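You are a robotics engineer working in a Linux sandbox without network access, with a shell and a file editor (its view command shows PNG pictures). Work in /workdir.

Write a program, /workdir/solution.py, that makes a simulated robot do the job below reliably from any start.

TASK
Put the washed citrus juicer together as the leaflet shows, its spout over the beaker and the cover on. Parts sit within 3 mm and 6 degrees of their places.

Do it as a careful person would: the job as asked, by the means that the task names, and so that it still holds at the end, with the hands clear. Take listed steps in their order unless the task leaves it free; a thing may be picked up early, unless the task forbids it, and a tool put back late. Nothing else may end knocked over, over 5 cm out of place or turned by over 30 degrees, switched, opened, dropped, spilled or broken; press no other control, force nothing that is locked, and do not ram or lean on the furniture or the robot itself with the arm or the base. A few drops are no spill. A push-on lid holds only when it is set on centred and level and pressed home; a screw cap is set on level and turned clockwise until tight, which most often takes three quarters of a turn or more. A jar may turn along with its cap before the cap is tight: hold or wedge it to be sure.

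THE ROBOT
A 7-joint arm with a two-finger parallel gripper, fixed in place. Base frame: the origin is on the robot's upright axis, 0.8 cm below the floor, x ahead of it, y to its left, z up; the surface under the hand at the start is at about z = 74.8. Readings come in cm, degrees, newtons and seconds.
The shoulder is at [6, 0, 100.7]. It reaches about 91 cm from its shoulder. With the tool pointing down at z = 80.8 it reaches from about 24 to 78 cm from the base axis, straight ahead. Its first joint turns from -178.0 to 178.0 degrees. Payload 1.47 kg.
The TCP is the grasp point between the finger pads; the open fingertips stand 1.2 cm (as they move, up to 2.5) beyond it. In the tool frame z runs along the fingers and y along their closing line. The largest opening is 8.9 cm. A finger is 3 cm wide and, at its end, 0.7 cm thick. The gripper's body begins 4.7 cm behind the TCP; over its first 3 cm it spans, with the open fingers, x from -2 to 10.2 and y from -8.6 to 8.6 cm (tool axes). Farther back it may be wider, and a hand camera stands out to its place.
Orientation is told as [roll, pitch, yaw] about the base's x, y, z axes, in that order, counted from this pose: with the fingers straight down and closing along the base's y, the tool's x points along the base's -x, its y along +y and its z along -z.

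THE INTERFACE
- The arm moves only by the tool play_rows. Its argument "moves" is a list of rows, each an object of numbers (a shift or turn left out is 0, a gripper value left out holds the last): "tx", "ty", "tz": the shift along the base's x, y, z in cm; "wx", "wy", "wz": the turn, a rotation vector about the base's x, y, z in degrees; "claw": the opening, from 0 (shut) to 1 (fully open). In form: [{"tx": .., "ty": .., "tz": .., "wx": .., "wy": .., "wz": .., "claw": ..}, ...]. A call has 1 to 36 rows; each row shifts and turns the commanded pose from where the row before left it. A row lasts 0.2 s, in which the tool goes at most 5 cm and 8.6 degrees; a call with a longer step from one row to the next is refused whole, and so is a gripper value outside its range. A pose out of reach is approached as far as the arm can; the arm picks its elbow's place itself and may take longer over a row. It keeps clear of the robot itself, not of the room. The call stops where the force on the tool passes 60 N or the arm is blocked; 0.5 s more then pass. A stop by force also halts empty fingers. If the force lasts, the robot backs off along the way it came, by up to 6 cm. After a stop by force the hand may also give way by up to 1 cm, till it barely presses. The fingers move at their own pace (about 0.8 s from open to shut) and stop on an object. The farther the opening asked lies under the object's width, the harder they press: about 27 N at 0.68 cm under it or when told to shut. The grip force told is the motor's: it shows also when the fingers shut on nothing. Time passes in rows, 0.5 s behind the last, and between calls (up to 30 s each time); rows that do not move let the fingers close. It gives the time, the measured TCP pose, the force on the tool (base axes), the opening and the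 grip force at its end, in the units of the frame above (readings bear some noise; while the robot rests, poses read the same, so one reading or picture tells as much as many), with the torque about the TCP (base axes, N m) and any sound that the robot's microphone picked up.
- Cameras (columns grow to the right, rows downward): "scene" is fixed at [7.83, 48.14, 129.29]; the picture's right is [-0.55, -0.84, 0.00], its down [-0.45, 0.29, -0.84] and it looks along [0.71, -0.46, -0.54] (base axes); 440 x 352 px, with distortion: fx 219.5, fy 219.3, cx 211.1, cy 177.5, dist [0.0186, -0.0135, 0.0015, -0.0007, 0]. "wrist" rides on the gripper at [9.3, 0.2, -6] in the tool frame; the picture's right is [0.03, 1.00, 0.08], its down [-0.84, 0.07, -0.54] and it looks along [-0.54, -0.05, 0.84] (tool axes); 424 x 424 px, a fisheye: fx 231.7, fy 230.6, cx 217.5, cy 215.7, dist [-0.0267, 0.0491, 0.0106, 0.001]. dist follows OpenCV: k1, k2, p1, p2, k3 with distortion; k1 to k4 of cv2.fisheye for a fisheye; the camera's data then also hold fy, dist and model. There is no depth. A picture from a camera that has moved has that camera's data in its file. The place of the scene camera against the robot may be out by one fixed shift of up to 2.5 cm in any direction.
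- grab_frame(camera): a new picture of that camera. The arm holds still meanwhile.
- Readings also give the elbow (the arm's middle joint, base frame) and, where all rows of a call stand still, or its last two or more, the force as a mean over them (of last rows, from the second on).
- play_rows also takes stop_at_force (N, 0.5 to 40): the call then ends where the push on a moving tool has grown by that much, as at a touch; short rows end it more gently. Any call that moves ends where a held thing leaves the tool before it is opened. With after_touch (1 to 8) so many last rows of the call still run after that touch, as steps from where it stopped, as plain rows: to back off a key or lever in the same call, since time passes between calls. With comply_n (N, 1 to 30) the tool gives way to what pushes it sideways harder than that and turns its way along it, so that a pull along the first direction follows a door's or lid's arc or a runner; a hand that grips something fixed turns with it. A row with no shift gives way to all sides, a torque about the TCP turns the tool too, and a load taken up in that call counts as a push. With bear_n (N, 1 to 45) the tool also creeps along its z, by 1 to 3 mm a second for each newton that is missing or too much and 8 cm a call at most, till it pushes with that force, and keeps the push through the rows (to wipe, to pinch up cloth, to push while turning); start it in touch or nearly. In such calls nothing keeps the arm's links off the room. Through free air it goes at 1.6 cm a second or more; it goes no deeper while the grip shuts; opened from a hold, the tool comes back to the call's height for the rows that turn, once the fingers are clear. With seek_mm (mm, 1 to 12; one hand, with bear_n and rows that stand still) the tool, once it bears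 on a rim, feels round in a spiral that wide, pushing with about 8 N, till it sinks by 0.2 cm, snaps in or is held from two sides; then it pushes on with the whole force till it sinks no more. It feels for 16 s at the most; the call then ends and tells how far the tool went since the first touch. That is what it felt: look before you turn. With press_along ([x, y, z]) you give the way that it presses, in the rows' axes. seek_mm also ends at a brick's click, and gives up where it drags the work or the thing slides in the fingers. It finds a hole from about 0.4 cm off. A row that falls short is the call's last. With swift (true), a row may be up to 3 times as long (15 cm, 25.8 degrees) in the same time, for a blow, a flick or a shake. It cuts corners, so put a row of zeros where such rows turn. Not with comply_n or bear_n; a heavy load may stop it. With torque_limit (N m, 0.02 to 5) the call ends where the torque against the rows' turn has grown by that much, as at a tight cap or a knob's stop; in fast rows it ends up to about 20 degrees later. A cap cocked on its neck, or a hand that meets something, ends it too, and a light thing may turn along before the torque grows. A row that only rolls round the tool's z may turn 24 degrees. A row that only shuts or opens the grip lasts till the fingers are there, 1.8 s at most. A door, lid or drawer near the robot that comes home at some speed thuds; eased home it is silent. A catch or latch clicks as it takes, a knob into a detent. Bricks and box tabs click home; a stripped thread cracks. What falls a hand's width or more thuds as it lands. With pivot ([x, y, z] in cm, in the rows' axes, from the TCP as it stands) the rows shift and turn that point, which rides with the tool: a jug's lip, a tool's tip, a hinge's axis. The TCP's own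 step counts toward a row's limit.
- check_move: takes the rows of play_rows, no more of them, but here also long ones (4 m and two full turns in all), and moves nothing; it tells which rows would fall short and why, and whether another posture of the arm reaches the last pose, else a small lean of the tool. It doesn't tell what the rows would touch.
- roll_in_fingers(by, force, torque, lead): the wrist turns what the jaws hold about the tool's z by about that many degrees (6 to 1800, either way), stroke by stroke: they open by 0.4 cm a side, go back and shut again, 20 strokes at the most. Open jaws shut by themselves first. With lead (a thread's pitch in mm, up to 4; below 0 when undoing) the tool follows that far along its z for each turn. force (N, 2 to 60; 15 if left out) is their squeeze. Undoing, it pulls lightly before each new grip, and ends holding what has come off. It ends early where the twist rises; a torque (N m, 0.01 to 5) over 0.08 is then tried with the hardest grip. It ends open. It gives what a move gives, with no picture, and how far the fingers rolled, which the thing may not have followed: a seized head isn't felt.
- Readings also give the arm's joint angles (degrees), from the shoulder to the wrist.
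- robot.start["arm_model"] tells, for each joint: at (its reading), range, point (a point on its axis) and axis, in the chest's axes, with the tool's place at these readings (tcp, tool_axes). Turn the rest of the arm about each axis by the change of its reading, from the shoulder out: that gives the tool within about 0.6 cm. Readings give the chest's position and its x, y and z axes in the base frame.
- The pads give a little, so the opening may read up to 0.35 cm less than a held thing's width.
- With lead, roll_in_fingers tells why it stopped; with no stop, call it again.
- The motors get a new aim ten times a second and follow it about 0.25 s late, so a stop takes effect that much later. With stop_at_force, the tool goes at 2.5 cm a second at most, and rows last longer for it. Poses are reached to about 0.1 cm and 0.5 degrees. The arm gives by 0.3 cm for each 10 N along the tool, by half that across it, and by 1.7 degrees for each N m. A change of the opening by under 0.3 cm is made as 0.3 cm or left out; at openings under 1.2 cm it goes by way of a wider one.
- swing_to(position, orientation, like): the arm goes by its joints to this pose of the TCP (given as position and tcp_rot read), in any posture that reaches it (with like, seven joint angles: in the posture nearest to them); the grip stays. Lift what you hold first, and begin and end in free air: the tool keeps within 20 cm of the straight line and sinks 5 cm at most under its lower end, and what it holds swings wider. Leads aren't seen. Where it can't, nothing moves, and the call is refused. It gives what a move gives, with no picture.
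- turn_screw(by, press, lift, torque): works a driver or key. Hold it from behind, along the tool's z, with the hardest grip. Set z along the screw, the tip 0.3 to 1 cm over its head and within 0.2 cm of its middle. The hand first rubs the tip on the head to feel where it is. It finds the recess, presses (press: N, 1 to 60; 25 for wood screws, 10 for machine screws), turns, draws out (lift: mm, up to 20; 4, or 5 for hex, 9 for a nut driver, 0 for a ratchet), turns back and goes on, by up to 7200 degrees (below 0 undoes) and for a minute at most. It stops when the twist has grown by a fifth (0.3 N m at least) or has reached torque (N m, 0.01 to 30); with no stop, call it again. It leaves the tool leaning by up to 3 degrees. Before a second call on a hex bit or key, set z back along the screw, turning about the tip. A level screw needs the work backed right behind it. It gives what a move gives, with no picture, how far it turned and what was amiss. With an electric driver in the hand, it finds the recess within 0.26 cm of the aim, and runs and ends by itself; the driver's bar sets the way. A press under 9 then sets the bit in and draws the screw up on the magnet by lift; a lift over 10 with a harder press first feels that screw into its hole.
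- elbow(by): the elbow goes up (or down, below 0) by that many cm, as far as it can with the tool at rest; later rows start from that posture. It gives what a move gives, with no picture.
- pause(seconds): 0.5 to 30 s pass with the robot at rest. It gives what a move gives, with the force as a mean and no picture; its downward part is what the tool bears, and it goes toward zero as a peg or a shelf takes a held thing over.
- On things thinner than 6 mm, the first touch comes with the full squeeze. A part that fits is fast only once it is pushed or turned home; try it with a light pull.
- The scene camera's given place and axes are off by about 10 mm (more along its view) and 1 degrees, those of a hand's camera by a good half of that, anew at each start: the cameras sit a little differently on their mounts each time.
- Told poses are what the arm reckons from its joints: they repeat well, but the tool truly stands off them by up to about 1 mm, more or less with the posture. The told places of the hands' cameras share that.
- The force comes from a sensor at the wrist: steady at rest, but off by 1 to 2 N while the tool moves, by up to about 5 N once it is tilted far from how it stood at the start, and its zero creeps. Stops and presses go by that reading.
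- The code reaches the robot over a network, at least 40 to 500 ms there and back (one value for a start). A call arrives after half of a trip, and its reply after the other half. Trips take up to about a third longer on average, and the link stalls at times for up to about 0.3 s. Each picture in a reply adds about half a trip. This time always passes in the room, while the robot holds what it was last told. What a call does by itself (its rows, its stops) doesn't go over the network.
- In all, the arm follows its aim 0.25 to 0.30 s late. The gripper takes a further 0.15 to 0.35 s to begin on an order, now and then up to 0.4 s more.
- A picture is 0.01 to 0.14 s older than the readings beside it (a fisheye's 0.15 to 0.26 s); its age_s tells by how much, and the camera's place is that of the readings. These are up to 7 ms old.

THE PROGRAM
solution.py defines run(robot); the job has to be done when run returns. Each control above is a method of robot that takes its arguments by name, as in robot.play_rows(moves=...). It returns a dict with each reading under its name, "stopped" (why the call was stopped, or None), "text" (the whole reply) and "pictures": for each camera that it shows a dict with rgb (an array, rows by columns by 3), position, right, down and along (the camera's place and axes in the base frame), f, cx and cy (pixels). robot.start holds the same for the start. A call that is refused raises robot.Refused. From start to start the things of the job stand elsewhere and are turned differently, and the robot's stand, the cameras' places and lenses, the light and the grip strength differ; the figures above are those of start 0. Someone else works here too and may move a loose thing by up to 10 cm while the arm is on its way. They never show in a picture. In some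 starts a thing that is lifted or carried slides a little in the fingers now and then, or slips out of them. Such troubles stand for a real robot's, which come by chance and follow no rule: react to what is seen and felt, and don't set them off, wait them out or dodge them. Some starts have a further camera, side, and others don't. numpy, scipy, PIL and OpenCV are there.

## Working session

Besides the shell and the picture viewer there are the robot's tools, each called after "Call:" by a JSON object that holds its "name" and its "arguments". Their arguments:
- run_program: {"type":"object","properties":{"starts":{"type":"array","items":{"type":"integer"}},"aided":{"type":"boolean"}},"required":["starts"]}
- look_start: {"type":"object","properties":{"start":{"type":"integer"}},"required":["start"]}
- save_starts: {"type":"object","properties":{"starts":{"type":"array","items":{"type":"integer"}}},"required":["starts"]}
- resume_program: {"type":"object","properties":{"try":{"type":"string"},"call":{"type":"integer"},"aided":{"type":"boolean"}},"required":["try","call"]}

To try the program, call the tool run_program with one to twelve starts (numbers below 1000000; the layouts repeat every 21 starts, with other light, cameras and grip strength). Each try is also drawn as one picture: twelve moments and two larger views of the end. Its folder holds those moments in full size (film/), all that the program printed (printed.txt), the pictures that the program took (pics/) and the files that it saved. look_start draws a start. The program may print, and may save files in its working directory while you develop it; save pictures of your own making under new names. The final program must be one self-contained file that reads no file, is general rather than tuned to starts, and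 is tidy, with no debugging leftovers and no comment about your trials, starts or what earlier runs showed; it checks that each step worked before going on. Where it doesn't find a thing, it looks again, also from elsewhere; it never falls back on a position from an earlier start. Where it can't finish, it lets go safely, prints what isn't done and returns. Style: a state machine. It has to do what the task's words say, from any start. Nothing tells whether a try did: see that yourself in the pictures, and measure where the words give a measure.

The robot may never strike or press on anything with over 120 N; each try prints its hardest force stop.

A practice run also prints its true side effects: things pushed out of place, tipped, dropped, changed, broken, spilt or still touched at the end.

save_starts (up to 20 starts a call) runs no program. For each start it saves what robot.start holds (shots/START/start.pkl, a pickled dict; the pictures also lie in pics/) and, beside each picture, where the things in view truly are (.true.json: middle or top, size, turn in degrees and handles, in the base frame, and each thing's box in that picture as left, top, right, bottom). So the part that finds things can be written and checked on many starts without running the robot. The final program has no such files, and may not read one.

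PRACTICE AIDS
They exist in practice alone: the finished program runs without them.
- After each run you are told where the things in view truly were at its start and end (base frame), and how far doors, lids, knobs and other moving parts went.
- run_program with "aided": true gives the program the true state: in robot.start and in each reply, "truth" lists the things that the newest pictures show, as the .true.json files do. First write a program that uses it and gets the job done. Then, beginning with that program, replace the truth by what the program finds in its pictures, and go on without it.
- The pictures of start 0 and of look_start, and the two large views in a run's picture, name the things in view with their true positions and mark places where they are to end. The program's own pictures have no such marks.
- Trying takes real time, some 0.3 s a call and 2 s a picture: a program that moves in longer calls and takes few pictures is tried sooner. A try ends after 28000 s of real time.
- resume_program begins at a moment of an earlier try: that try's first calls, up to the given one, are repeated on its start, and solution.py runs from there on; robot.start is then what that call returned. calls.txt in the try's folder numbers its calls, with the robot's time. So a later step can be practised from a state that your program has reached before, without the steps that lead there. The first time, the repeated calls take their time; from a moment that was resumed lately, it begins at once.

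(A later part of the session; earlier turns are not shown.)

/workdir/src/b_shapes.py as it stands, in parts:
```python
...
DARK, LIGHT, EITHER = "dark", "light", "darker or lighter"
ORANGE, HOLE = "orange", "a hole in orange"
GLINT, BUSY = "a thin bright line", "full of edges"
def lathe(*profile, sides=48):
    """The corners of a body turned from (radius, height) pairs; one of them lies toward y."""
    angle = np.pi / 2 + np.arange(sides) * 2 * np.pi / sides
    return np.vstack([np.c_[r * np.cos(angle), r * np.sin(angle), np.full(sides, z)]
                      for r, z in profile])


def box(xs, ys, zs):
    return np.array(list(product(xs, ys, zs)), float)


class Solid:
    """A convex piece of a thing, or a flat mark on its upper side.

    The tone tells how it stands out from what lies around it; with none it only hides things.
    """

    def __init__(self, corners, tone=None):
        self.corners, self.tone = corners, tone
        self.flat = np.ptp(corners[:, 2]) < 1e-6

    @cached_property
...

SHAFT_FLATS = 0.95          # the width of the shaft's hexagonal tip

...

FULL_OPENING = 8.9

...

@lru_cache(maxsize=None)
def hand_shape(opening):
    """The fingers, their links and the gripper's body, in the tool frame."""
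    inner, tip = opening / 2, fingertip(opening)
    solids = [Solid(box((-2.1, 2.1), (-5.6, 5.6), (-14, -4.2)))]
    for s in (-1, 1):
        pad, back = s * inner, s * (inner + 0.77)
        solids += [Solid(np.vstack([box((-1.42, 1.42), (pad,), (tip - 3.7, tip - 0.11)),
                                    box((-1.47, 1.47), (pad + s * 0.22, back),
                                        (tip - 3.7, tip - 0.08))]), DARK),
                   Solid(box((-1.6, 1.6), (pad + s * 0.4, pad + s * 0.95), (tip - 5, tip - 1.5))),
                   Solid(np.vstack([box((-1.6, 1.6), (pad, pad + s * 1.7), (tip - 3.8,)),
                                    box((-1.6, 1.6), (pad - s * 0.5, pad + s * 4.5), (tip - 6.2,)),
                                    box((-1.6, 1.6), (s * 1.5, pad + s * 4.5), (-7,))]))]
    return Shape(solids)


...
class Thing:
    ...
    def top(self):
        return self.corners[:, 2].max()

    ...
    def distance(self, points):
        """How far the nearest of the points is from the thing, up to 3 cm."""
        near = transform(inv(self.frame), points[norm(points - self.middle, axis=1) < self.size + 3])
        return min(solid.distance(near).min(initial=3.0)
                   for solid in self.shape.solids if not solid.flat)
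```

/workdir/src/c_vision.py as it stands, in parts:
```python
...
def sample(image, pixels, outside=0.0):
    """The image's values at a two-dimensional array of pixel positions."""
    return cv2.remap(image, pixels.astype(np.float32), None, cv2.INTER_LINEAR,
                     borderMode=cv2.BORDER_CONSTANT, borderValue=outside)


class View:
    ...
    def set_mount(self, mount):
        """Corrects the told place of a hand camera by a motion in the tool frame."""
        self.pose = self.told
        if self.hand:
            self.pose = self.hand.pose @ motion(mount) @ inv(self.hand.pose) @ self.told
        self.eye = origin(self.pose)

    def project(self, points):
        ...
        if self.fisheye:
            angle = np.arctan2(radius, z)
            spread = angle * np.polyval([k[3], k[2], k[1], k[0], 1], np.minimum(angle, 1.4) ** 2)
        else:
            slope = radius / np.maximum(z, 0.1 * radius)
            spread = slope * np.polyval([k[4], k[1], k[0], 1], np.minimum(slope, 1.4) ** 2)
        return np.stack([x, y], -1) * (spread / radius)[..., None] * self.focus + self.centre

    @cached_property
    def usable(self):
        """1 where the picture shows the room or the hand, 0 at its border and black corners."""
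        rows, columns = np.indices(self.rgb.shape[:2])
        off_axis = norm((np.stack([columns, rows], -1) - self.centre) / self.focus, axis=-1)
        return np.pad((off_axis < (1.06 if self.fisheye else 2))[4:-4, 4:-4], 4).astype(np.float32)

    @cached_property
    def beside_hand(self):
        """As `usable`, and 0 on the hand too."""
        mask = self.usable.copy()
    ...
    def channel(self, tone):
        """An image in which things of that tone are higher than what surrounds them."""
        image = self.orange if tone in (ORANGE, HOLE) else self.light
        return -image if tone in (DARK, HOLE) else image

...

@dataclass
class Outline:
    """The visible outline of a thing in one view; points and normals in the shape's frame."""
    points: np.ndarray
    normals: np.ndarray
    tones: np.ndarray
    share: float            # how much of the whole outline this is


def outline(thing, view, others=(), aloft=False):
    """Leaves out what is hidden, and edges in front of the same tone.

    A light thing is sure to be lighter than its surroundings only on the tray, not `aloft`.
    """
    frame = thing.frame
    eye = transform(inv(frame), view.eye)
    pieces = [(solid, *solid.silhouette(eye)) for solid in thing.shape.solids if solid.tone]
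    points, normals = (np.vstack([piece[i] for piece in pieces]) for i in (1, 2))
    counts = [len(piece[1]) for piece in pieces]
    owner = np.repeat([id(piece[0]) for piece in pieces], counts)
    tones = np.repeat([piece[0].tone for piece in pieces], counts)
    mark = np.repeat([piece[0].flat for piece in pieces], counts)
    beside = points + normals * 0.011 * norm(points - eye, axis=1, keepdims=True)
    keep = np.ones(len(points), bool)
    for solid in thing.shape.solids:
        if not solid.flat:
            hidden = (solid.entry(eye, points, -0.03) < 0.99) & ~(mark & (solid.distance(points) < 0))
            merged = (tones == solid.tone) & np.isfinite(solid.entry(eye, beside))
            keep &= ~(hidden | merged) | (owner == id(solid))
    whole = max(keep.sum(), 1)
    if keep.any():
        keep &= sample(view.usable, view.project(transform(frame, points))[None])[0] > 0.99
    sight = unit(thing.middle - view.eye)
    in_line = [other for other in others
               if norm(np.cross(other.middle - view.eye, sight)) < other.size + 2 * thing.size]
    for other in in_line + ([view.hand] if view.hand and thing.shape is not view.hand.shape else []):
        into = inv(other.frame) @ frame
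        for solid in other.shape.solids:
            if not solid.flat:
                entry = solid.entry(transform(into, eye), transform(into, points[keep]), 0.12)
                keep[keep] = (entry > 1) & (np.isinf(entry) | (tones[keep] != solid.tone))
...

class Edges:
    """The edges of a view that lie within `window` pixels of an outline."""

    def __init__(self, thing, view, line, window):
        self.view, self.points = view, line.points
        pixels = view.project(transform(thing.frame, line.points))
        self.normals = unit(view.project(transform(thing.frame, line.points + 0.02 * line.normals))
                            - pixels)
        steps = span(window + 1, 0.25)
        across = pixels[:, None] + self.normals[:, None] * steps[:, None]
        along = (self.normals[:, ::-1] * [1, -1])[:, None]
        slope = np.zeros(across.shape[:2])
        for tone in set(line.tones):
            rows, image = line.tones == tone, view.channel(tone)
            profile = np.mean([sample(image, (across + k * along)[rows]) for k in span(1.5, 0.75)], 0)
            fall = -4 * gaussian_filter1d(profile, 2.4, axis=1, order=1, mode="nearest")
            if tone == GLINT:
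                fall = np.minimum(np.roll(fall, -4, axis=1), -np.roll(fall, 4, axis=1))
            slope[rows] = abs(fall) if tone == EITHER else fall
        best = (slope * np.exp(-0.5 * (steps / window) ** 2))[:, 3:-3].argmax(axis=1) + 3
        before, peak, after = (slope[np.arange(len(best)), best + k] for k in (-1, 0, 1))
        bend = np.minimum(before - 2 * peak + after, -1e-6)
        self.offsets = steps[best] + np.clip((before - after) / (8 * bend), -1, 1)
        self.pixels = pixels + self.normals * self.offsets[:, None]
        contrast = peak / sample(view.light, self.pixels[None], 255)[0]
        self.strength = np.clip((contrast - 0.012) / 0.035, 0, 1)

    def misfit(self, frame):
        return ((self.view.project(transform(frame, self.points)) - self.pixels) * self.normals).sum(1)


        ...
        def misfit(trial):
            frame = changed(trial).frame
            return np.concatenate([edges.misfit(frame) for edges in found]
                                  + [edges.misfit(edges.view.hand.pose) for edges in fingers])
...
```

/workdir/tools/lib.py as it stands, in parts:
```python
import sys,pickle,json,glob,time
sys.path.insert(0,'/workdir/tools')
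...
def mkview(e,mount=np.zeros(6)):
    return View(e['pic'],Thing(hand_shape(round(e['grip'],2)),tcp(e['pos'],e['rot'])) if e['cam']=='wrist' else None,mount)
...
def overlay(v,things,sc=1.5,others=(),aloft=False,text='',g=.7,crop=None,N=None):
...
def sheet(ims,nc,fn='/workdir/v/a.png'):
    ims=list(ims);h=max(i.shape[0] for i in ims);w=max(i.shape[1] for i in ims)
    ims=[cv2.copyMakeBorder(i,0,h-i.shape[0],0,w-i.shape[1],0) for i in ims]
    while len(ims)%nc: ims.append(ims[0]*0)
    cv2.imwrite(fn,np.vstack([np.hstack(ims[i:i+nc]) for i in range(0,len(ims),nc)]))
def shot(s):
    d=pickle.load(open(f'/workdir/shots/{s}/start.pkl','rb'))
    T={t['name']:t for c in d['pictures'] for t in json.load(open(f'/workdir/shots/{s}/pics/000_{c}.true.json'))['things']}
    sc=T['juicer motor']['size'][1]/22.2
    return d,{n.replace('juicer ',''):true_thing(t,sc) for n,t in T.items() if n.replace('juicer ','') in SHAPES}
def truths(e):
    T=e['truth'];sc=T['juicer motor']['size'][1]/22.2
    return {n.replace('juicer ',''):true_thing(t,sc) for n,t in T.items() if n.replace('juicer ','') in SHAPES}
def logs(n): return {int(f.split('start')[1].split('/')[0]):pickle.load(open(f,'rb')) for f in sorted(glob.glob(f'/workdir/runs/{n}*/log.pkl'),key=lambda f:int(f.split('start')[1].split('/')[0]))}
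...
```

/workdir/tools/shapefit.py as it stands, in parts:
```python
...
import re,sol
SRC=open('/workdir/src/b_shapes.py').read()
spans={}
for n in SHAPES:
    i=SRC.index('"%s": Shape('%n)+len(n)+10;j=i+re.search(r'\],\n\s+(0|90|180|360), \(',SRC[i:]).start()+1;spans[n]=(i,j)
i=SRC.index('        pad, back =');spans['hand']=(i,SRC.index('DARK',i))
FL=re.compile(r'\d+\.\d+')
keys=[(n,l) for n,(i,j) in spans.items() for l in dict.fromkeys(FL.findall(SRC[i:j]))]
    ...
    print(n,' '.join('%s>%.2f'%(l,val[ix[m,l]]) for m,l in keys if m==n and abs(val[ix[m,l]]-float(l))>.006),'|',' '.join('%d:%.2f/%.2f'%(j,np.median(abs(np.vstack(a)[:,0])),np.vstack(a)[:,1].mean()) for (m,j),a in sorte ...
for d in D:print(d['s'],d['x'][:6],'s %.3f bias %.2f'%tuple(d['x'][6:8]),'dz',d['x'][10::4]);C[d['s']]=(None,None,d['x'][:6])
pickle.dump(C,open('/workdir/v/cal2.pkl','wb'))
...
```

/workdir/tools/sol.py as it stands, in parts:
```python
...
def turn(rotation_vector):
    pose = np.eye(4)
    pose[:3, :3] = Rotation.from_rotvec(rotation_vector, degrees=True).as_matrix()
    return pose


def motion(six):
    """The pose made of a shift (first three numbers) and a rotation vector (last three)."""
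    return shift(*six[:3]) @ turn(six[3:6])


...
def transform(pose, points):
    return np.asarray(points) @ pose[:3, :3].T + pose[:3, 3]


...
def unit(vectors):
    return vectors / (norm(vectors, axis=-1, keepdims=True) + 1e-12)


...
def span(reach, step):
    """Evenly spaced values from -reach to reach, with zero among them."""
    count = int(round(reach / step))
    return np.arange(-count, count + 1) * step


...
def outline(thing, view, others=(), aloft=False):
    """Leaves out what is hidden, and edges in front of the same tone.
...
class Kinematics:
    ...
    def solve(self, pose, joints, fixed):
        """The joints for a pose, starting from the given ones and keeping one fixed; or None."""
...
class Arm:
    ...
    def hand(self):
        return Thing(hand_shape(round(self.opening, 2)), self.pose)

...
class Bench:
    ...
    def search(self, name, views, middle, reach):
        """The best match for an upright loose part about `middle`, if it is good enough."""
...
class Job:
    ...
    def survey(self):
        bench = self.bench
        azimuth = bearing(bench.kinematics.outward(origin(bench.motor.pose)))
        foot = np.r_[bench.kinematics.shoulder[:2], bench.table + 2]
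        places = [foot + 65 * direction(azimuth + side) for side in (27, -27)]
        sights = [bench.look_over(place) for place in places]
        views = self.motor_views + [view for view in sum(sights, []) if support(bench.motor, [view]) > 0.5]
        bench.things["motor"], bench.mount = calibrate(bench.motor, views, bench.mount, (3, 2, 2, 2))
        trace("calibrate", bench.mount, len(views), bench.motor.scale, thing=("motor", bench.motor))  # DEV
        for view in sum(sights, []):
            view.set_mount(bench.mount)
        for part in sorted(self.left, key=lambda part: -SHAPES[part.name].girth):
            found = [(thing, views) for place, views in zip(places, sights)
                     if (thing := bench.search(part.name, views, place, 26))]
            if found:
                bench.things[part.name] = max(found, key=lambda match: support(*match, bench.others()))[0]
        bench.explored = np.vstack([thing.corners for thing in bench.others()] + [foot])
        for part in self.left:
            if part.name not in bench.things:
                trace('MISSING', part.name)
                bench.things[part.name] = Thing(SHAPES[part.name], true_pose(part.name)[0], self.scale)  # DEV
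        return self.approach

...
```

View /workdir/v/a.png

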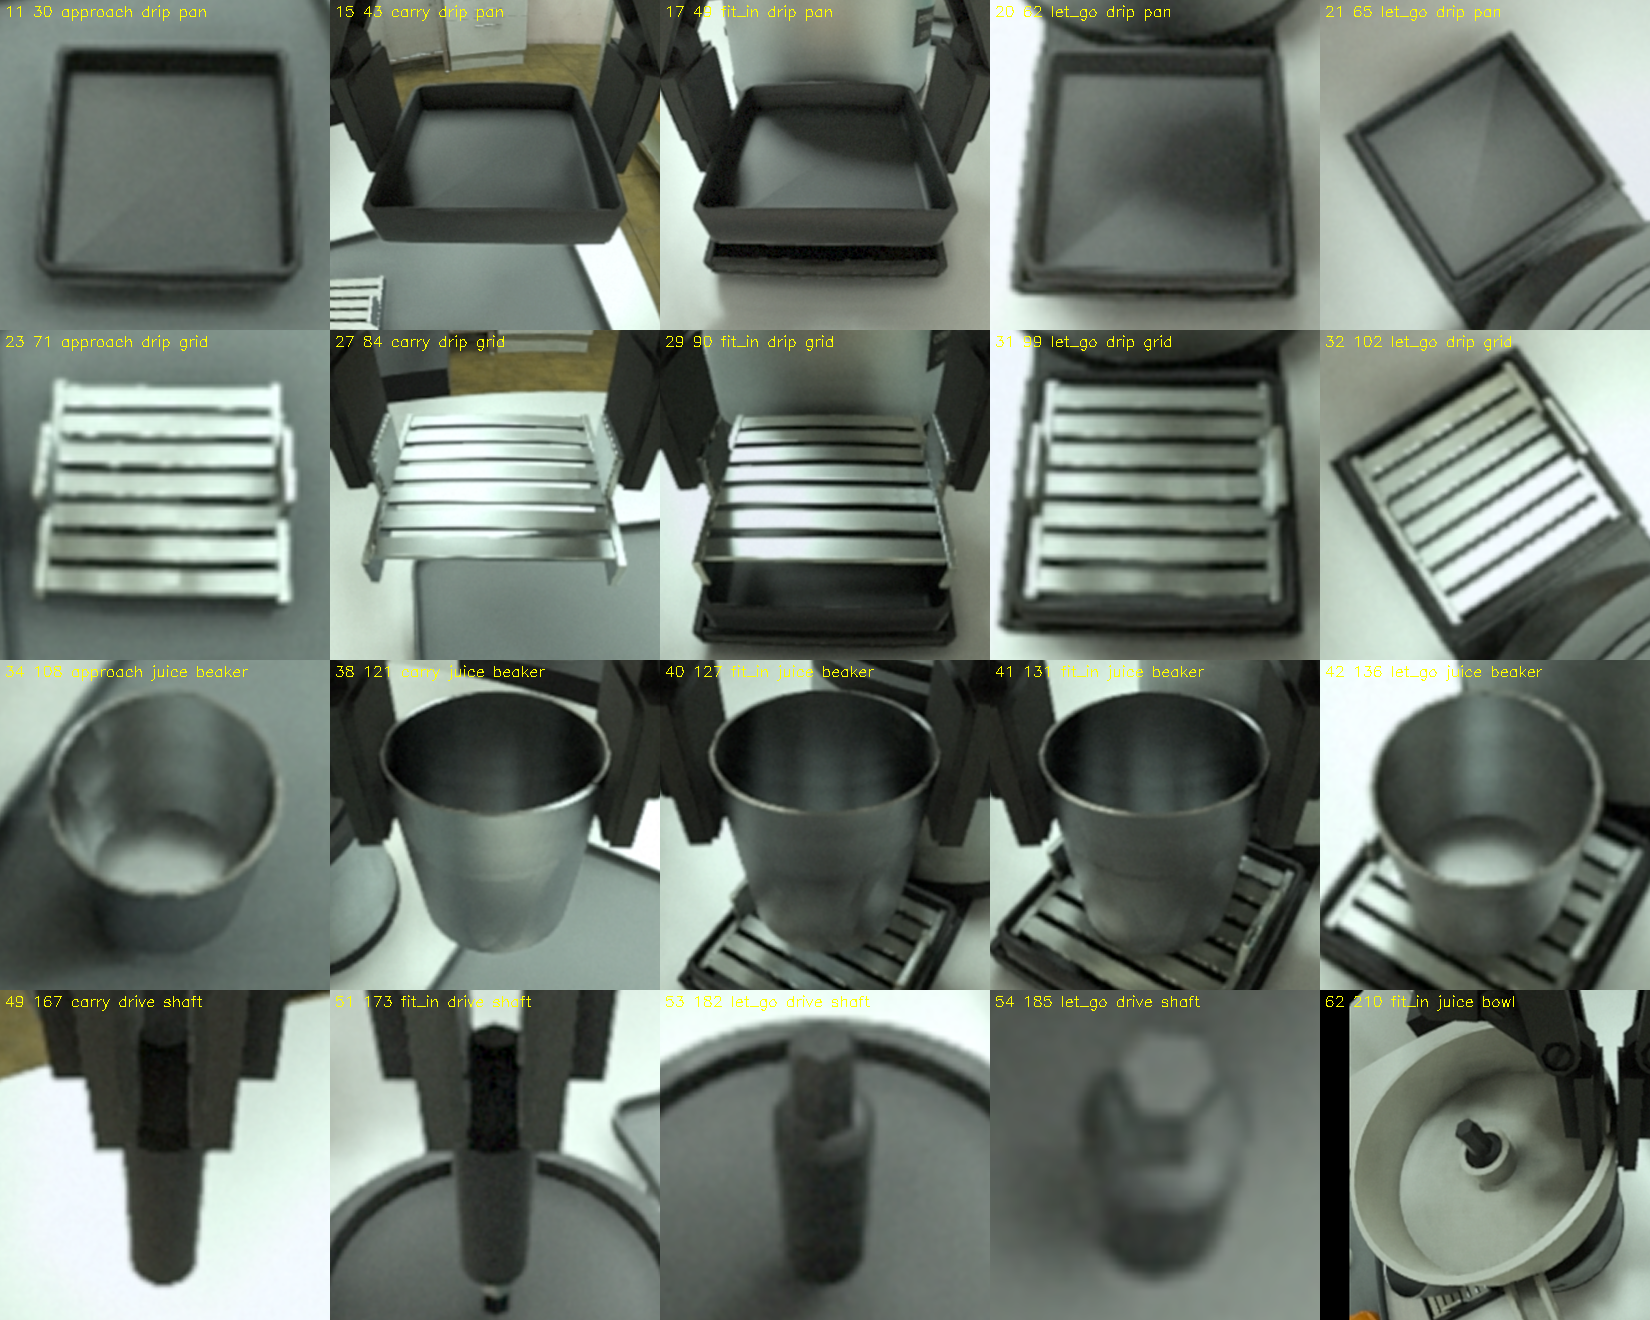

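```bash
cd /workdir/tools && cat > t6.py <<'E'
from lib import *
# most side-on close views of a part
name=sys.argv[1];c=[]
for s,L in {**logs('020'),**logs('021')}.items():
    for i,e in enumerate(L):
        if i<11: continue
        T=truths(e)
        if name not in T or e['truth'][name]['tilt']>0: continue
        t=T[name];v=mkview(e,e['mount']);d=t.middle-v.eye
        el=np.degrees(np.arcsin(-unit(d)[2]))
        if norm(d)>24 or el>50: continue
        o=outline(t,v,[u for u in T.values() if u is not t])
        if o.share>0.85: c.append((el+norm(d),s,i,overlay(v,[],crop=t,N=420,text='%d %d'%(s,i),g=.9)))
c.sort(key=lambda a:a[0]);seen=set();ims=[]
for k,s,i,im in c:
    if s not in seen: seen.add(s);ims.append(im)
sheet(ims[:8],4)
E
python t6.py "juice bowl"
```

```text
(no output)
```

View /workdir/v/a.png

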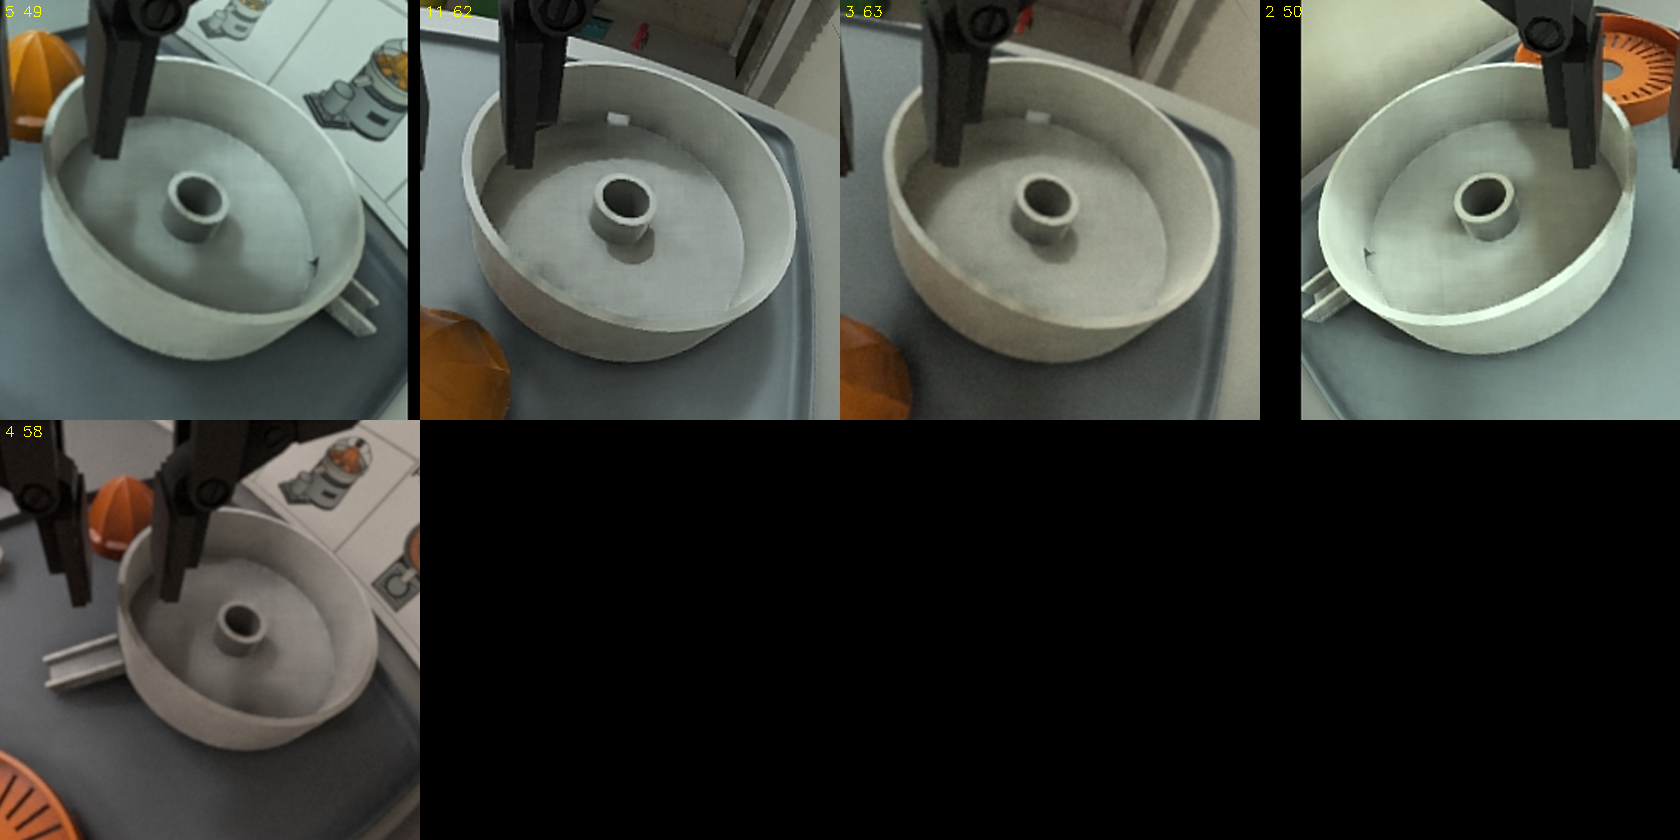

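```bash
cd /workdir && cp -r src src_021 && python - <<'E'
import re
p='src/b_shapes.py';s=open(p).read()
a=s.index('class Solid:');b=s.index('    @cached_property\n    def corners(self):\n        return np.vstack')
s=s[:a]+'''class Line:
    """An edge on a thing's surface; the tone tells how it stands out."""

    def __init__(self, corners, tone=None):
        self.corners, self.tone = corners, tone

    def chain(self, flat, ahead):
        """The corners that the outline runs through, given their places in a view."""
        return np.arange(len(flat))

    def silhouette(self, eye, spacing=0.013):
        """Points on the outline, `spacing` radians apart, and the outward normals there."""
        rays = self.corners - eye
        ahead = unit(rays.mean(axis=0))
        if (unit(rays) @ ahead).min() < 0.2:
            return np.empty((0, 3)), np.empty((0, 3))
        right = unit(np.cross(ahead, [0.3, 0.5, 0.81]))
        flat = np.c_[rays @ right, rays @ np.cross(ahead, right)] / (rays @ ahead)[:, None]
        chain = self.chain(flat, ahead)
        length = norm(np.diff(flat[chain], axis=0), axis=1)
        run = np.r_[0, np.cumsum(length)]
        at = np.arange(spacing / 2, run[-1], spacing)
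        side = np.searchsorted(run, at) - 1
        along = np.diff(self.corners[chain], axis=0)[side]
        points = self.corners[chain[side]] + along * ((at - run[side]) / length[side])[:, None]
        return points, unit(np.cross(along, points - eye))


class Patch(Line):
    """A flat, convex mark that faces upward."""

    def chain(self, flat, ahead):
        return rim_of(flat) if ahead[2] < -0.2 else np.arange(1)


class Solid(Line):
    """A convex piece of a thing; with no tone it only hides.  A hollow one is open on top."""

    def __init__(self, corners, tone=None, hollow=False):
        super().__init__(corners, tone)
        self.hollow = hollow

    def chain(self, flat, ahead):
        return rim_of(flat)

    @cached_property
    def faces(self):
        return np.unique(ConvexHull(self.corners).equations.round(4), axis=0)

    def distance(self, points):
        return (points @ self.faces[:, :3].T + self.faces[:, 3]).max(axis=1)

    def meets(self, eye, points, margin=0.0):
        """Which of the rays from the eye through the points hit it, and which points it hides."""
        rate = (points - eye) @ self.faces[:, :3].T + 1e-9
        at = (margin - self.faces[:, :3] @ eye - self.faces[:, 3]) / rate
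        entries, leave = np.where(rate < 0, at, 0), np.where(rate > 0, at, np.inf).min(axis=1)
        hit = entries.max(axis=1) < leave
        hidden = hit & (entries.max(axis=1) < 0.99)
        if self.hollow:
            hidden &= (self.faces[entries.argmax(axis=1), 2] < 0.99) | (leave < 0.99)
        return hit, hidden


@dataclass
class Shape:
    pieces: list
    period: float = 0.0     # the turn after which it looks the same; 0 for a round thing
    rings: tuple = ()       # for the wide search: a tone, then (height, inner, outer radius)s
    proof: float = 0.6      # the support from which it counts as found

    @cached_property
    def solids(self):
        return [piece for piece in self.pieces if isinstance(piece, Solid)]

'''+s[b:]
s=s.replace('''def box(xs, ys, zs):
    return np.array(list(product(xs, ys, zs)), float)
''','''def box(xs, ys, zs):
    return np.array(list(product(xs, ys, zs)), float)


def rounded_square(half, straight, zs):
    return np.vstack([box((-half, half), (-straight, straight), zs),
                      box((-straight, straight), (-half, half), zs)])


def rim_of(flat):
    """The indices of the points that bound a flat set, once round and back to the first."""
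    rim = ConvexHull(flat).vertices
    return np.r_[rim, rim[0]]
''')
a=s.index('SHAFT_FLATS =');b=s.index('FULL_OPENING')
s=s[:a]+'''def reamer(skirt, dome, ribs, tone):
    """A round skirt (radius, height) under a dome whose profile runs along its ribs."""
    corners = transform(turn(Z * 90), lathe(*dome, sides=ribs))
    return ([Solid(lathe((skirt[0], 0), skirt, sides=32), tone), Solid(corners, tone)]
            + [Line(corners[rib::ribs], EITHER) for rib in range(ribs)])


SHAFT_FLATS = 0.95          # the width of the shaft's hexagonal tip

SHAPES = {
    "motor": Shape([Solid(lathe((6.66, 0), (6.81, 0.98)), DARK),
                    Solid(lathe((6.65, 0.98), (5.9, 8.8))),
                    Solid(lathe((6.23, 8.8), (6.23, 9.83)), DARK),
                    Solid(lathe((5.3, 9.83), (5.3, 10.35)), hollow=True),
                    Solid(lathe((0.45, 9.83), (0.45, 11.2), sides=6)),
                    Solid(box((-4.25, 4.25), (-15.35, -7.0), (0, 1.2)), DARK, hollow=True),
                    Solid(box((-4.25, 4.25), (-7.0, -5), (0, 0.65)), DARK)],
                   360, (DARK, (8.8, 5.0, 7.2), (9.8, 5.0, 7.2))),
    "drip pan": Shape([Solid(rounded_square(3.85, 3.6, (0, 1.66)), DARK, hollow=True),
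                       Patch(box((-3.61, 3.61), (-3.61, 3.61), (0.38,)), LIGHT)],
                      90, (DARK, (0, 3.3, 5.8), (1.5, 3.3, 5.8)), 0.72),
    "drip grid": Shape([Solid(box((-3.49, 3.49), (-3.3, 3.3), (0, 0.88)))]
                       + [Solid(box((3.22 * s, 3.49 * s), (-1.1, 1.1), (0.88, 2.63)))
                          for s in (-1, 1)]
                       + [Line(box((3.36 * s,), (-1.1, 1.1), (2.64,)), GLINT) for s in (-1, 1)]
                       + [Patch(box((-3.16, 3.16), (y - 0.16, y + 0.16), (0.91,)), DARK)
                          for y in np.linspace(-2.43, 2.43, 6)]
                       + [Patch(box((-3.48, 3.48), (-3.27, 3.27), (0.99,)), EITHER)],
                       180, (BUSY, (0.9, 1.8, 5.8)), 0.72),
    "juice beaker": Shape([Solid(lathe((2.27, 0), (2.58, 5.78)), EITHER),
                           Patch(lathe((2.57, 5.8)), GLINT)],
                          0, (GLINT, (5.8, 2.55, 3.5)), 0.42),
    "drive shaft": Shape([Solid(lathe((0.81, 0), (0.81, 4.8), sides=24), DARK),
                          Solid(lathe((0.5, 4.8), (0.5, 6.55), (0.42, 6.73), sides=12), DARK)],
                         0, (DARK, (0.3, 0.3, 1.5), (1.7, 0.3, 1.5), (3.1, 0.3, 1.5),
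                             (4.5, 0.3, 1.5), (6.5, 0, 1.2))),
    "juice bowl": Shape([Solid(lathe((5.95, 0.4), (6.11, 4.9)), LIGHT, hollow=True),
                         Solid(lathe((4.85, 0), (4.85, 0.4), sides=24)),
                         Solid(np.vstack([box((-0.75, 0.75), (-6,), (1.0, 1.9)),
                                          box((-0.75, 0.75), (-10.0,), (0.1, 0.98))]), LIGHT),
                         Patch(lathe((5.8, 1.2)), EITHER),
                         Patch(lathe((0.91, 2.9), sides=24), DARK)],
                        360, (LIGHT, (0.9, 5.6, 6.8), (4.9, 5.6, 6.8))),
    "pulp strainer": Shape([Solid(lathe((5.65, 0), (5.74, 1.78)), ORANGE, hollow=True),
                            Patch(lathe((1.32, 0.21), sides=24), HOLE)],
                           0, (ORANGE, (0, 5.0, 6.5), (1.8, 5.0, 6.5))),
    "small reamer": Shape([*reamer((1.78, 1.0), [(1.74, 1.0), (1.5, 1.9), (0.85, 2.8),
                                                 (0.02, 3.37)], 6, LIGHT)],
                          60, (LIGHT, (0, 1.2, 2.4), (1.0, 1.2, 2.4), (2.9, 0, 1.4))),
    "large reamer": Shape([*reamer((2.72, 1.0), [(2.7, 1.0), (2.45, 2.2), (1.8, 3.4),
                                                 (0.9, 4.35), (0.02, 4.88)], 8, ORANGE)],
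                          45, (ORANGE, (0, 2.1, 3.4), (1.0, 2.1, 3.4), (3.4, 1.0, 2.4))),
    "dust cover": Shape([Solid(lathe((1.14, 6.45), (1.15, 7.9), sides=24), DARK),
                         Solid(lathe((6.1, 0.88), (6.11, 3.1), (3.2, 6.44)), EITHER),
                         Solid(lathe((6.35, 0), (6.62, 0.89)), EITHER)],
                        0, (DARK, (6.5, 0.6, 1.8), (7.9, 0.6, 1.8)), 0.46),
}

'''+s[b:]
s=s.replace('''        return min(solid.distance(near).min(initial=3.0)
                   for solid in self.shape.solids if not solid.flat)''','''        return min(solid.distance(near).min(initial=3.0) for solid in self.shape.solids)''')
open(p,'w').write(s)

p='src/c_vision.py';s=open(p).read()
a=s.index('@dataclass\nclass Outline');b=s.index('class Edges')
s=s[:a]+'''@dataclass
class Outline:
    """The visible edges of a thing in one view; points and normals in the shape's frame."""
    points: np.ndarray
    normals: np.ndarray
    tones: np.ndarray
    share: float            # how much of the whole outline this is


def outline(thing, views_one, others=(), aloft=False):
    """Leaves out what is hidden, and edges between pieces of the same tone.

    A light thing is sure to be lighter than its surroundings only on the tray, not `aloft`.
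    """
    view = views_one
    frame = thing.frame
    eye = transform(inv(frame), view.eye)
    pieces = [piece for piece in thing.shape.pieces if piece.tone]
    rims = [piece.silhouette(eye) for piece in pieces]
    points, normals = (np.vstack(column) for column in zip(*rims))
    counts = [len(rim[0]) for rim in rims]
    owners, tones = np.repeat(pieces, counts), np.repeat([piece.tone for piece in pieces], counts)
    outer = np.repeat([isinstance(piece, Solid) for piece in pieces], counts)
    beside = points + normals * 0.011 * norm(points - eye, axis=1, keepdims=True)
    keep, unsure = np.ones(len(points), bool), outer & (tones == LIGHT) & aloft
    for solid in thing.shape.solids:
        merged = outer & (tones == solid.tone) & solid.meets(eye, beside)[0]
        keep &= ~(solid.meets(eye, points, -0.03)[1] | merged) | (owners == solid)
    whole = max(keep.sum(), 1)
    if keep.any():
        keep &= sample(view.usable, view.project(transform(frame, points))[None])[0] > 0.99
    sight = unit(thing.middle - view.eye)
    in_line = [other for other in others
               if norm(np.cross(other.middle - view.eye, sight)) < other.size + 2 * thing.size]
    for other in in_line + ([view.hand] if view.hand and thing.shape is not view.hand.shape else []):
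        into = inv(other.frame) @ frame
        for solid in other.shape.solids:
            hit, hidden = solid.meets(transform(into, eye), transform(into, points), 0.12)
            alike = hit & outer & (tones == solid.tone)
            unsure |= alike
            keep &= ~(hidden | alike & (other is view.hand))
    tones = np.where(unsure, EITHER, tones)
    return Outline(points[keep], normals[keep], tones[keep], keep.sum() / whole)


'''.replace('views_one','view').replace('    view = view\n','')+s[b:]
a=s.index('        slope = np.zeros(across.shape[:2])');b=s.index('        best = (slope *')
s=s[:a]+'''
        def falling(image, rows):
            strips = [sample(image, (across + k * along)[rows]) for k in span(1.5, 0.75)]
            return -4 * gaussian_filter1d(np.mean(strips, 0), 2.4, axis=1, order=1, mode="nearest")

        slope = np.zeros(across.shape[:2])
        for tone in set(line.tones):
            rows = line.tones == tone
            fall = falling(view.channel(tone), rows)
            if tone == GLINT:
                fall = np.minimum(np.roll(fall, -4, axis=1), -np.roll(fall, 4, axis=1))
            elif tone == EITHER:
                fall = np.hypot(fall, 0.6 * falling(view.orange, rows))
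            slope[rows] = fall
'''+s[b:]
open(p,'w').write(s)
E
cat > tools/shapefit2.py <<'E'
"""joint fit of shape literals on full runs; usage: shapefit2.py [write] [names]"""
from lib import *
import re,sol
SRC=open('/workdir/src/b_shapes.py').read()
spans={}
for n in SHAPES:
    i=SRC.index('"%s": Shape('%n)+len(n)+10;j=i+re.search(r'\],\n\s+(0|45|60|90|180|360), \(',SRC[i:]).start()+1;spans[n]=(i,j)
i=SRC.index('        pad, back =');spans['hand']=(i,SRC.index('DARK',i))
FL=re.compile(r'\d+\.\d+')
keys=[(n,l) for n,(i,j) in spans.items() for l in dict.fromkeys(FL.findall(SRC[i:j]))]
val0=np.array([float(l) for n,l in keys]);val=val0.copy();ix={k:i for i,k in enumerate(keys)}
def text(n,v,fmt='%.5f'): i,j=spans[n];return FL.sub(lambda m:fmt%v[ix[n,m.group()]],SRC[i:j])
def build(n,v,op=8.88):
    if n=='hand':
        a=SRC.index('def hand_shape');b=SRC.index('@lru_cache',a);g=dict(vars(sol));exec(SRC[a:spans[n][0]]+text(n,v)+SRC[spans[n][1]:b],g);return g['hand_shape'](op)
    return Shape(eval('('+text(n,v)+')',vars(sol)),SHAPES[n].period)
allc=lambda sh:np.vstack([p.corners for p in sh.pieces])
def bary(sh,eye,ln):
    A=[];B=[];O=[];o=0
    for k,p in enumerate(sh.pieces):
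        rays=p.corners-eye;ahead=unit(rays.mean(0))
        if p.tone and (unit(rays)@ahead).min()>=.2:
            right=unit(np.cross(ahead,[.3,.5,.81]));c=p.chain(np.c_[rays@right,rays@np.cross(ahead,right)]/(rays@ahead)[:,None],ahead)+o
            A+=list(c[:-1]);B+=list(c[1:]);O+=[k]*(len(c)-1)
        o+=len(p.corners)
    A,B,O=map(np.array,(A,B,O));C=allc(sh);d=C[B]-C[A];q=ln.points[:,None]-C[A]
    f=np.clip((q*d).sum(2)/((d*d).sum(1)+1e-12),0,1);j=(norm(q-f[...,None]*d,axis=2)+1e-4*(np.array([sh.pieces[k].tone for k in O])!=ln.tones[:,None])).argmin(1)
    return A[j],B[j],f[np.arange(len(j)),j][:,None],O[j]
D=[];N=len(keys)
LL=[L for r in os.environ.get('RUNS','020 021').split() for L in logs(r).items()]
for s,L in LL:
    V=[];ep={};obs=[]
    for i,e in enumerate(L):
        if e['cam']!='wrist' or 'mount' not in e:continue
        if 'let_go' in e['tag'] and 'let_go' in L[i-1]['tag'] and i%2: continue
        v=mkview(e,L[-1]['mount']);T=truths(e);cur=e['tag'].split(' ',2)[2]
        for n,t in T.items():
            tt=e['truth']['juicer motor' if n=='motor' else n];dist=norm(t.middle-v.eye)
            if tt['tilt']>0 or dist>(40 if i<11 else 28):continue
            if i>=11 and n!=cur and not ('approach' in e['tag'] or 'let_go' in e['tag'] and n=='motor'):continue
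            k=ep.setdefault((n,*tt['centre'],tt['yaw']),len(ep));obs.append((v,n,k,t,[u for u in T.values() if u is not t],n in e['seated'] or dist<17 or (n==cur and e['load'] is not None)))
        if i<11:obs.append((v,'hand',0,v.hand,[],False))
    x=np.zeros(8+6*len(ep));x[:6]=L[-1]['mount']
    D.append(dict(s=s,obs=obs,x=x,o=N));N+=len(x)
del LL,L
print(N,sum(len(d['obs']) for d in D))
def place(t,sh,x,k): return Thing(sh,t.pose@motion(x[8+6*k:14+6*k]),t.scale+x[6])
K=len(val)
for win in (6,4,3,2,2):
    SH={n:build(n,val) for n in spans};DC={k:(allc(build(k[0],val+.01*np.eye(K)[i]))-allc(SH[k[0]]))/.01 for k,i in ix.items()}
    HH=np.diag(np.full(K,1/.04**2));gg=(val-val0)/.04**2;stat={}
    for d in D:
        x=d['x'];o=K;M=K+len(x);H=np.zeros((M,M));g=np.zeros(M)
        pr=4/np.array([1,1,1,1,1,1,.002,.3]+[.05,.05,.04,.2,.2,.4]*((len(x)-8)//6))**2
        for v,n,k,t0,oth,al in d['obs']:
            v.set_mount(x[:6])
            if n=='hand':v.hand.shape=SH['hand'];t=v.hand
            else:t=place(t0,SH[n],x,k)
            ln=outline(t,v,oth,al)
            if len(ln.points)<6:continue
            e=Edges(t,v,ln,win)
            for a in ('light','orange','usable'):v.__dict__.pop(a,0)
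            sg=(ln.tones==LIGHT)*1.-(ln.tones==DARK);r0=e.misfit(t.frame);r=r0+sg*x[7];cols=[o+7];J=[sg]
            for i in range(6):
                v.set_mount(x[:6]+1e-3*np.eye(6)[i]);J.append((e.misfit(t.frame)-r0)/1e-3);cols.append(o+i)
            v.set_mount(x[:6])
            if n!='hand':
                for i in (6,*range(8+6*k,14+6*k)):
                    y=x.copy();y[i]+=1e-3;J.append((e.misfit(place(t0,SH[n],y,k).frame)-r0)/1e-3);cols.append(o+i)
            A,B,f,own=bary(SH[n],transform(inv(t.frame),v.eye),ln)
            for kk,i in ix.items():
                if kk[0]==n: e.points=ln.points+.001*(DC[kk][A]*(1-f)+DC[kk][B]*f);J.append((e.misfit(t.frame)-r0)/.001);cols.append(i)
            J=np.array(J);w=e.strength/(1+(r/(.3*win))**2)*(.5 if n=='hand' else 1)
            H[np.ix_(cols,cols)]+=(J*w)@J.T;g[cols]+=(J*w)@r
            for j in set(own):stat.setdefault((n,int(j),bool(norm(t.middle-v.eye)<17)),[]).append(np.c_[r,e.strength][own==j])
        H[K:,K:]+=np.diag(pr);g[K:]+=pr*x;S=np.linalg.solve(H[K:,K:],np.c_[H[K:,:K],g[K:]]);d['S']=S
        HH+=H[:K,:K]-H[:K,K:]@S[:,:K];gg+=g[:K]-H[:K,K:]@S[:,K]
    st=-np.linalg.solve(HH,gg);val+=st
    for d in D:d['x']-=d['S'][:,K]+d['S'][:,:K]@st
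for n in spans:
    print(n,' '.join('%s>%.2f'%(l,val[ix[m,l]]) for m,l in keys if m==n and abs(val[ix[m,l]]-float(l))>.006),'|',' '.join('%d%s:%.2f/%.2f'%(j,'n'*c,np.median(abs(np.vstack(a)[:,0])),np.vstack(a)[:,1].mean()) for (m,j,c),a in sorted(stat.items()) if m==n))
for d in D:print(d['s'],d['x'][:6],'s %.3f bias %.2f'%tuple(d['x'][6:8]))
pickle.dump({d['s']:d['x'][:8] for d in D},open('/workdir/v/cal3.pkl','wb'))
if 'write' in sys.argv:
    out=SRC
    for n,(i,j) in sorted(spans.items(),key=lambda a:-a[1][0]):out=out[:i]+text(n,val,'%.2f')+out[j:]
    open('/workdir/src/b_shapes.py','w').write(out)
E
sed -i 's/^import sys,pickle,json,glob,time/import sys,pickle,json,glob,time,os/' tools/lib.py
cd tools; cat > t7.py <<'E'
from lib import *
ims=[]
L=logs('021_start10')[10]
for i in map(int,sys.argv[1:]):
    e=L[i];n=e['tag'].split(' ',2)[2];T=truths(e);v=mkview(e,e['mount'])
    ims.append(overlay(v,[T[n]],others=list(T.values()),aloft=True,crop=T[n],N=400,g=.9))
sheet(ims,4)
E
python t7.py 78 79 82 86 89 90 91 93 58 60 15 27
```

```text
(no output)
```

View /workdir/v/a.png

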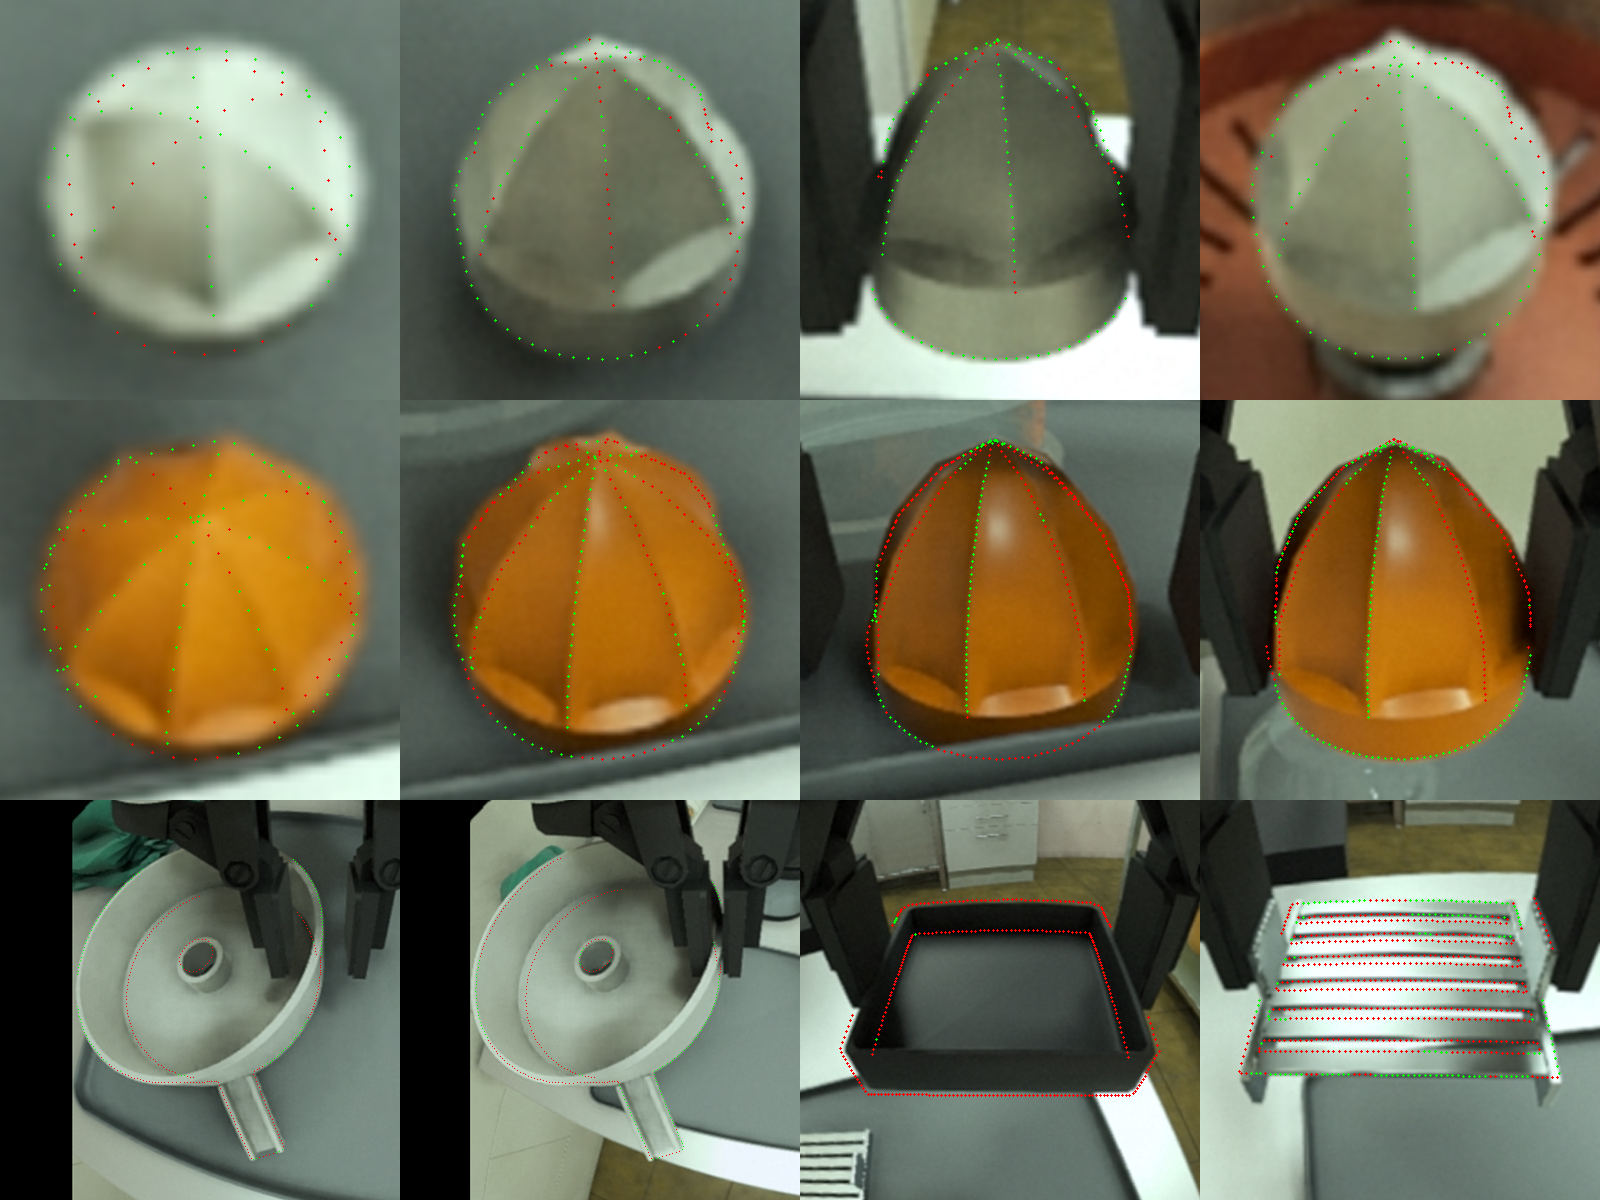

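```bash
cd /workdir && sed -i 's/Patch(lathe((5.8, 1.2)), EITHER)/Patch(lathe((5.7, 0.9)), EITHER)/; s/Patch(lathe((0.91, 2.9), sides=24), DARK)/Patch(lathe((0.91, 2.8), sides=24), DARK)/; s/rounded_square(3.85, 3.6, (0, 1.66))/rounded_square(3.79, 3.6, (0, 1.64))/' src/b_shapes.py && cd tools && time python shapefit2.py
```

```text
3432 1647
motor 6.66>6.68 6.81>6.84 0.98>1.10 8.8>8.83 6.23>6.25 9.83>9.80 4.25>4.29 15.35>15.36 7.0>7.06 1.2>1.17 0.65>0.61 | 0:0.25/1.00 2:0.17/0.99 5:0.22/1.00 6:0.24/1.00
drip pan 1.64>1.61 3.61>3.41 0.38>0.42 | 0:0.54/1.00 0n:0.43/0.99 1:0.38/0.98 1n:0.75/0.92
drip grid 3.36>3.32 2.64>2.54 3.16>3.20 0.16>0.15 0.91>0.98 0.99>0.98 | 3:0.30/0.85 3n:0.63/0.74 4:0.32/0.89 4n:0.93/0.76 5:0.19/1.00 5n:0.19/0.99 6:0.19/1.00 6n:0.19/1.00 7:0.20/1.00 7n:0.20/1.00 8:0.19/1.00 8n:0.21/1.00 9:0.19/1.00 9n:0.21/1.00 10:0.19/1.00 10n:0.22/0.99 11:0.24/1.00 11n:0.35/0.98
juice beaker 2.27>2.30 2.58>2.56 5.78>5.76 2.57>2.59 5.8>5.79 | 0:0.63/0.97 0n:0.60/0.97 1:0.77/0.53 1n:0.67/0.64
drive shaft 0.81>0.83 4.8>4.71 6.55>6.54 6.73>6.70 | 0:0.22/0.99 0n:0.25/0.99 1:0.53/0.95 1n:0.33/0.97
juice bowl 5.95>6.12 0.4>1.24 6.11>6.13 4.9>4.87 0.75>0.76 1.0>0.99 1.9>1.96 10.0>9.83 0.1>0.11 0.98>0.96 5.7>5.85 0.9>1.44 0.91>0.97 2.8>2.51 | 0:0.18/0.98 0n:0.17/0.99 2:0.81/0.97 2n:0.50/0.98 3:0.36/0.85 3n:0.53/0.92 4:0.23/1.00 4n:0.15/1.00
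pulp strainer 5.65>5.69 5.74>5.70 1.78>1.80 1.32>1.33 0.21>0.24 | 0:0.30/0.99 0n:0.17/0.98 1:0.21/1.00 1n:0.21/1.00
small reamer 1.78>1.81 1.0>1.02 1.74>1.91 1.5>1.39 1.9>2.06 0.85>0.87 2.8>2.87 0.02>0.07 3.37>3.35 | 0:0.33/0.99 0n:0.28/0.99 1:0.74/1.00 1n:0.73/0.98 2:0.35/0.86 2n:0.27/0.90 3:0.35/0.86 3n:0.33/0.98 4:0.39/0.86 4n:0.35/0.91 5:0.38/0.87 5n:0.34/0.95 6:0.37/0.84 6n:0.31/0.98 7:0.43/0.88 7n:0.32/0.94
large reamer 2.72>2.73 1.0>0.94 2.7>2.85 2.45>2.52 2.2>2.27 1.8>1.97 3.4>3.38 0.9>1.05 4.35>4.39 0.02>0.13 4.88>4.83 | 0:0.31/1.00 0n:0.26/0.99 1:0.62/1.00 1n:0.51/0.98 2:0.27/0.90 2n:0.44/0.99 3:0.27/0.92 3n:0.26/0.88 4:0.28/0.95 4n:0.35/0.97 5:0.36/0.85 5n:0.31/0.92 6:0.31/0.89 6n:0.35/0.91 7:0.26/0.94 7n:0.31/0.88 8:0.25/0.95 8n:0.30/0.97 9:0.37/0.83 9n:0.23/1.00
dust cover 1.14>1.13 6.45>6.28 1.15>1.21 7.9>7.79 6.1>6.11 6.11>5.98 3.1>3.33 3.2>3.32 6.44>6.41 6.35>6.15 6.62>6.65 0.89>0.92 | 0:0.18/1.00 0n:0.19/1.00 1:0.41/0.77 1n:0.41/0.81 2:0.32/0.78 2n:0.34/0.79
hand 0.77>0.82 3.7>3.71 0.11>0.10 1.47>1.50 0.22>0.23 0.08>0.09 | 1n:0.51/0.97 4n:0.48/0.99
2 [ 0.36  0.12 -0.18 -0.36  0.14 -0.55] s -0.000 bias -0.02
5 [-0.1   0.33  0.35 -0.09 -0.3   0.36] s -0.000 bias 0.10
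0 [-0.17  0.39 -0.46  0.02  0.55  0.03] s 0.000 bias 0.18
1 [-0.12  0.54  0.58 -0.07  0.04  0.1 ] s 0.001 bias 0.04
3 [ 0.06  0.21 -0.03  0.08  0.04  0.22] s 0.002 bias 0.18
4 [-0.24 -0.03 -0.24 -0.21  0.25  0.51] s 0.001 bias 0.24
6 [-0.19 -1.18  1.4   0.36 -0.21  0.12] s 0.000 bias -0.00
7 [ 0.05 -0.08 -0.42 -0.78 -0.47  0.29] s 0.001 bias 0.02
8 [ 0.15  0.01 -0.38 -0.36 -0.19 -0.51] s -0.002 bias 0.03
9 [-0.38  0.    0.44  0.18 -0.9   0.07] s 0.000 bias 0.11
10 [-0.3   0.19  1.08 -0.3  -0.21  0.32] s -0.001 bias 0.09
11 [-0.86 -0.17  0.68 -0.36 -0.29 -0.74] s -0.002 bias 0.06
real	2m13.583s
user	2m2.356s
sys	0m17.572s
```

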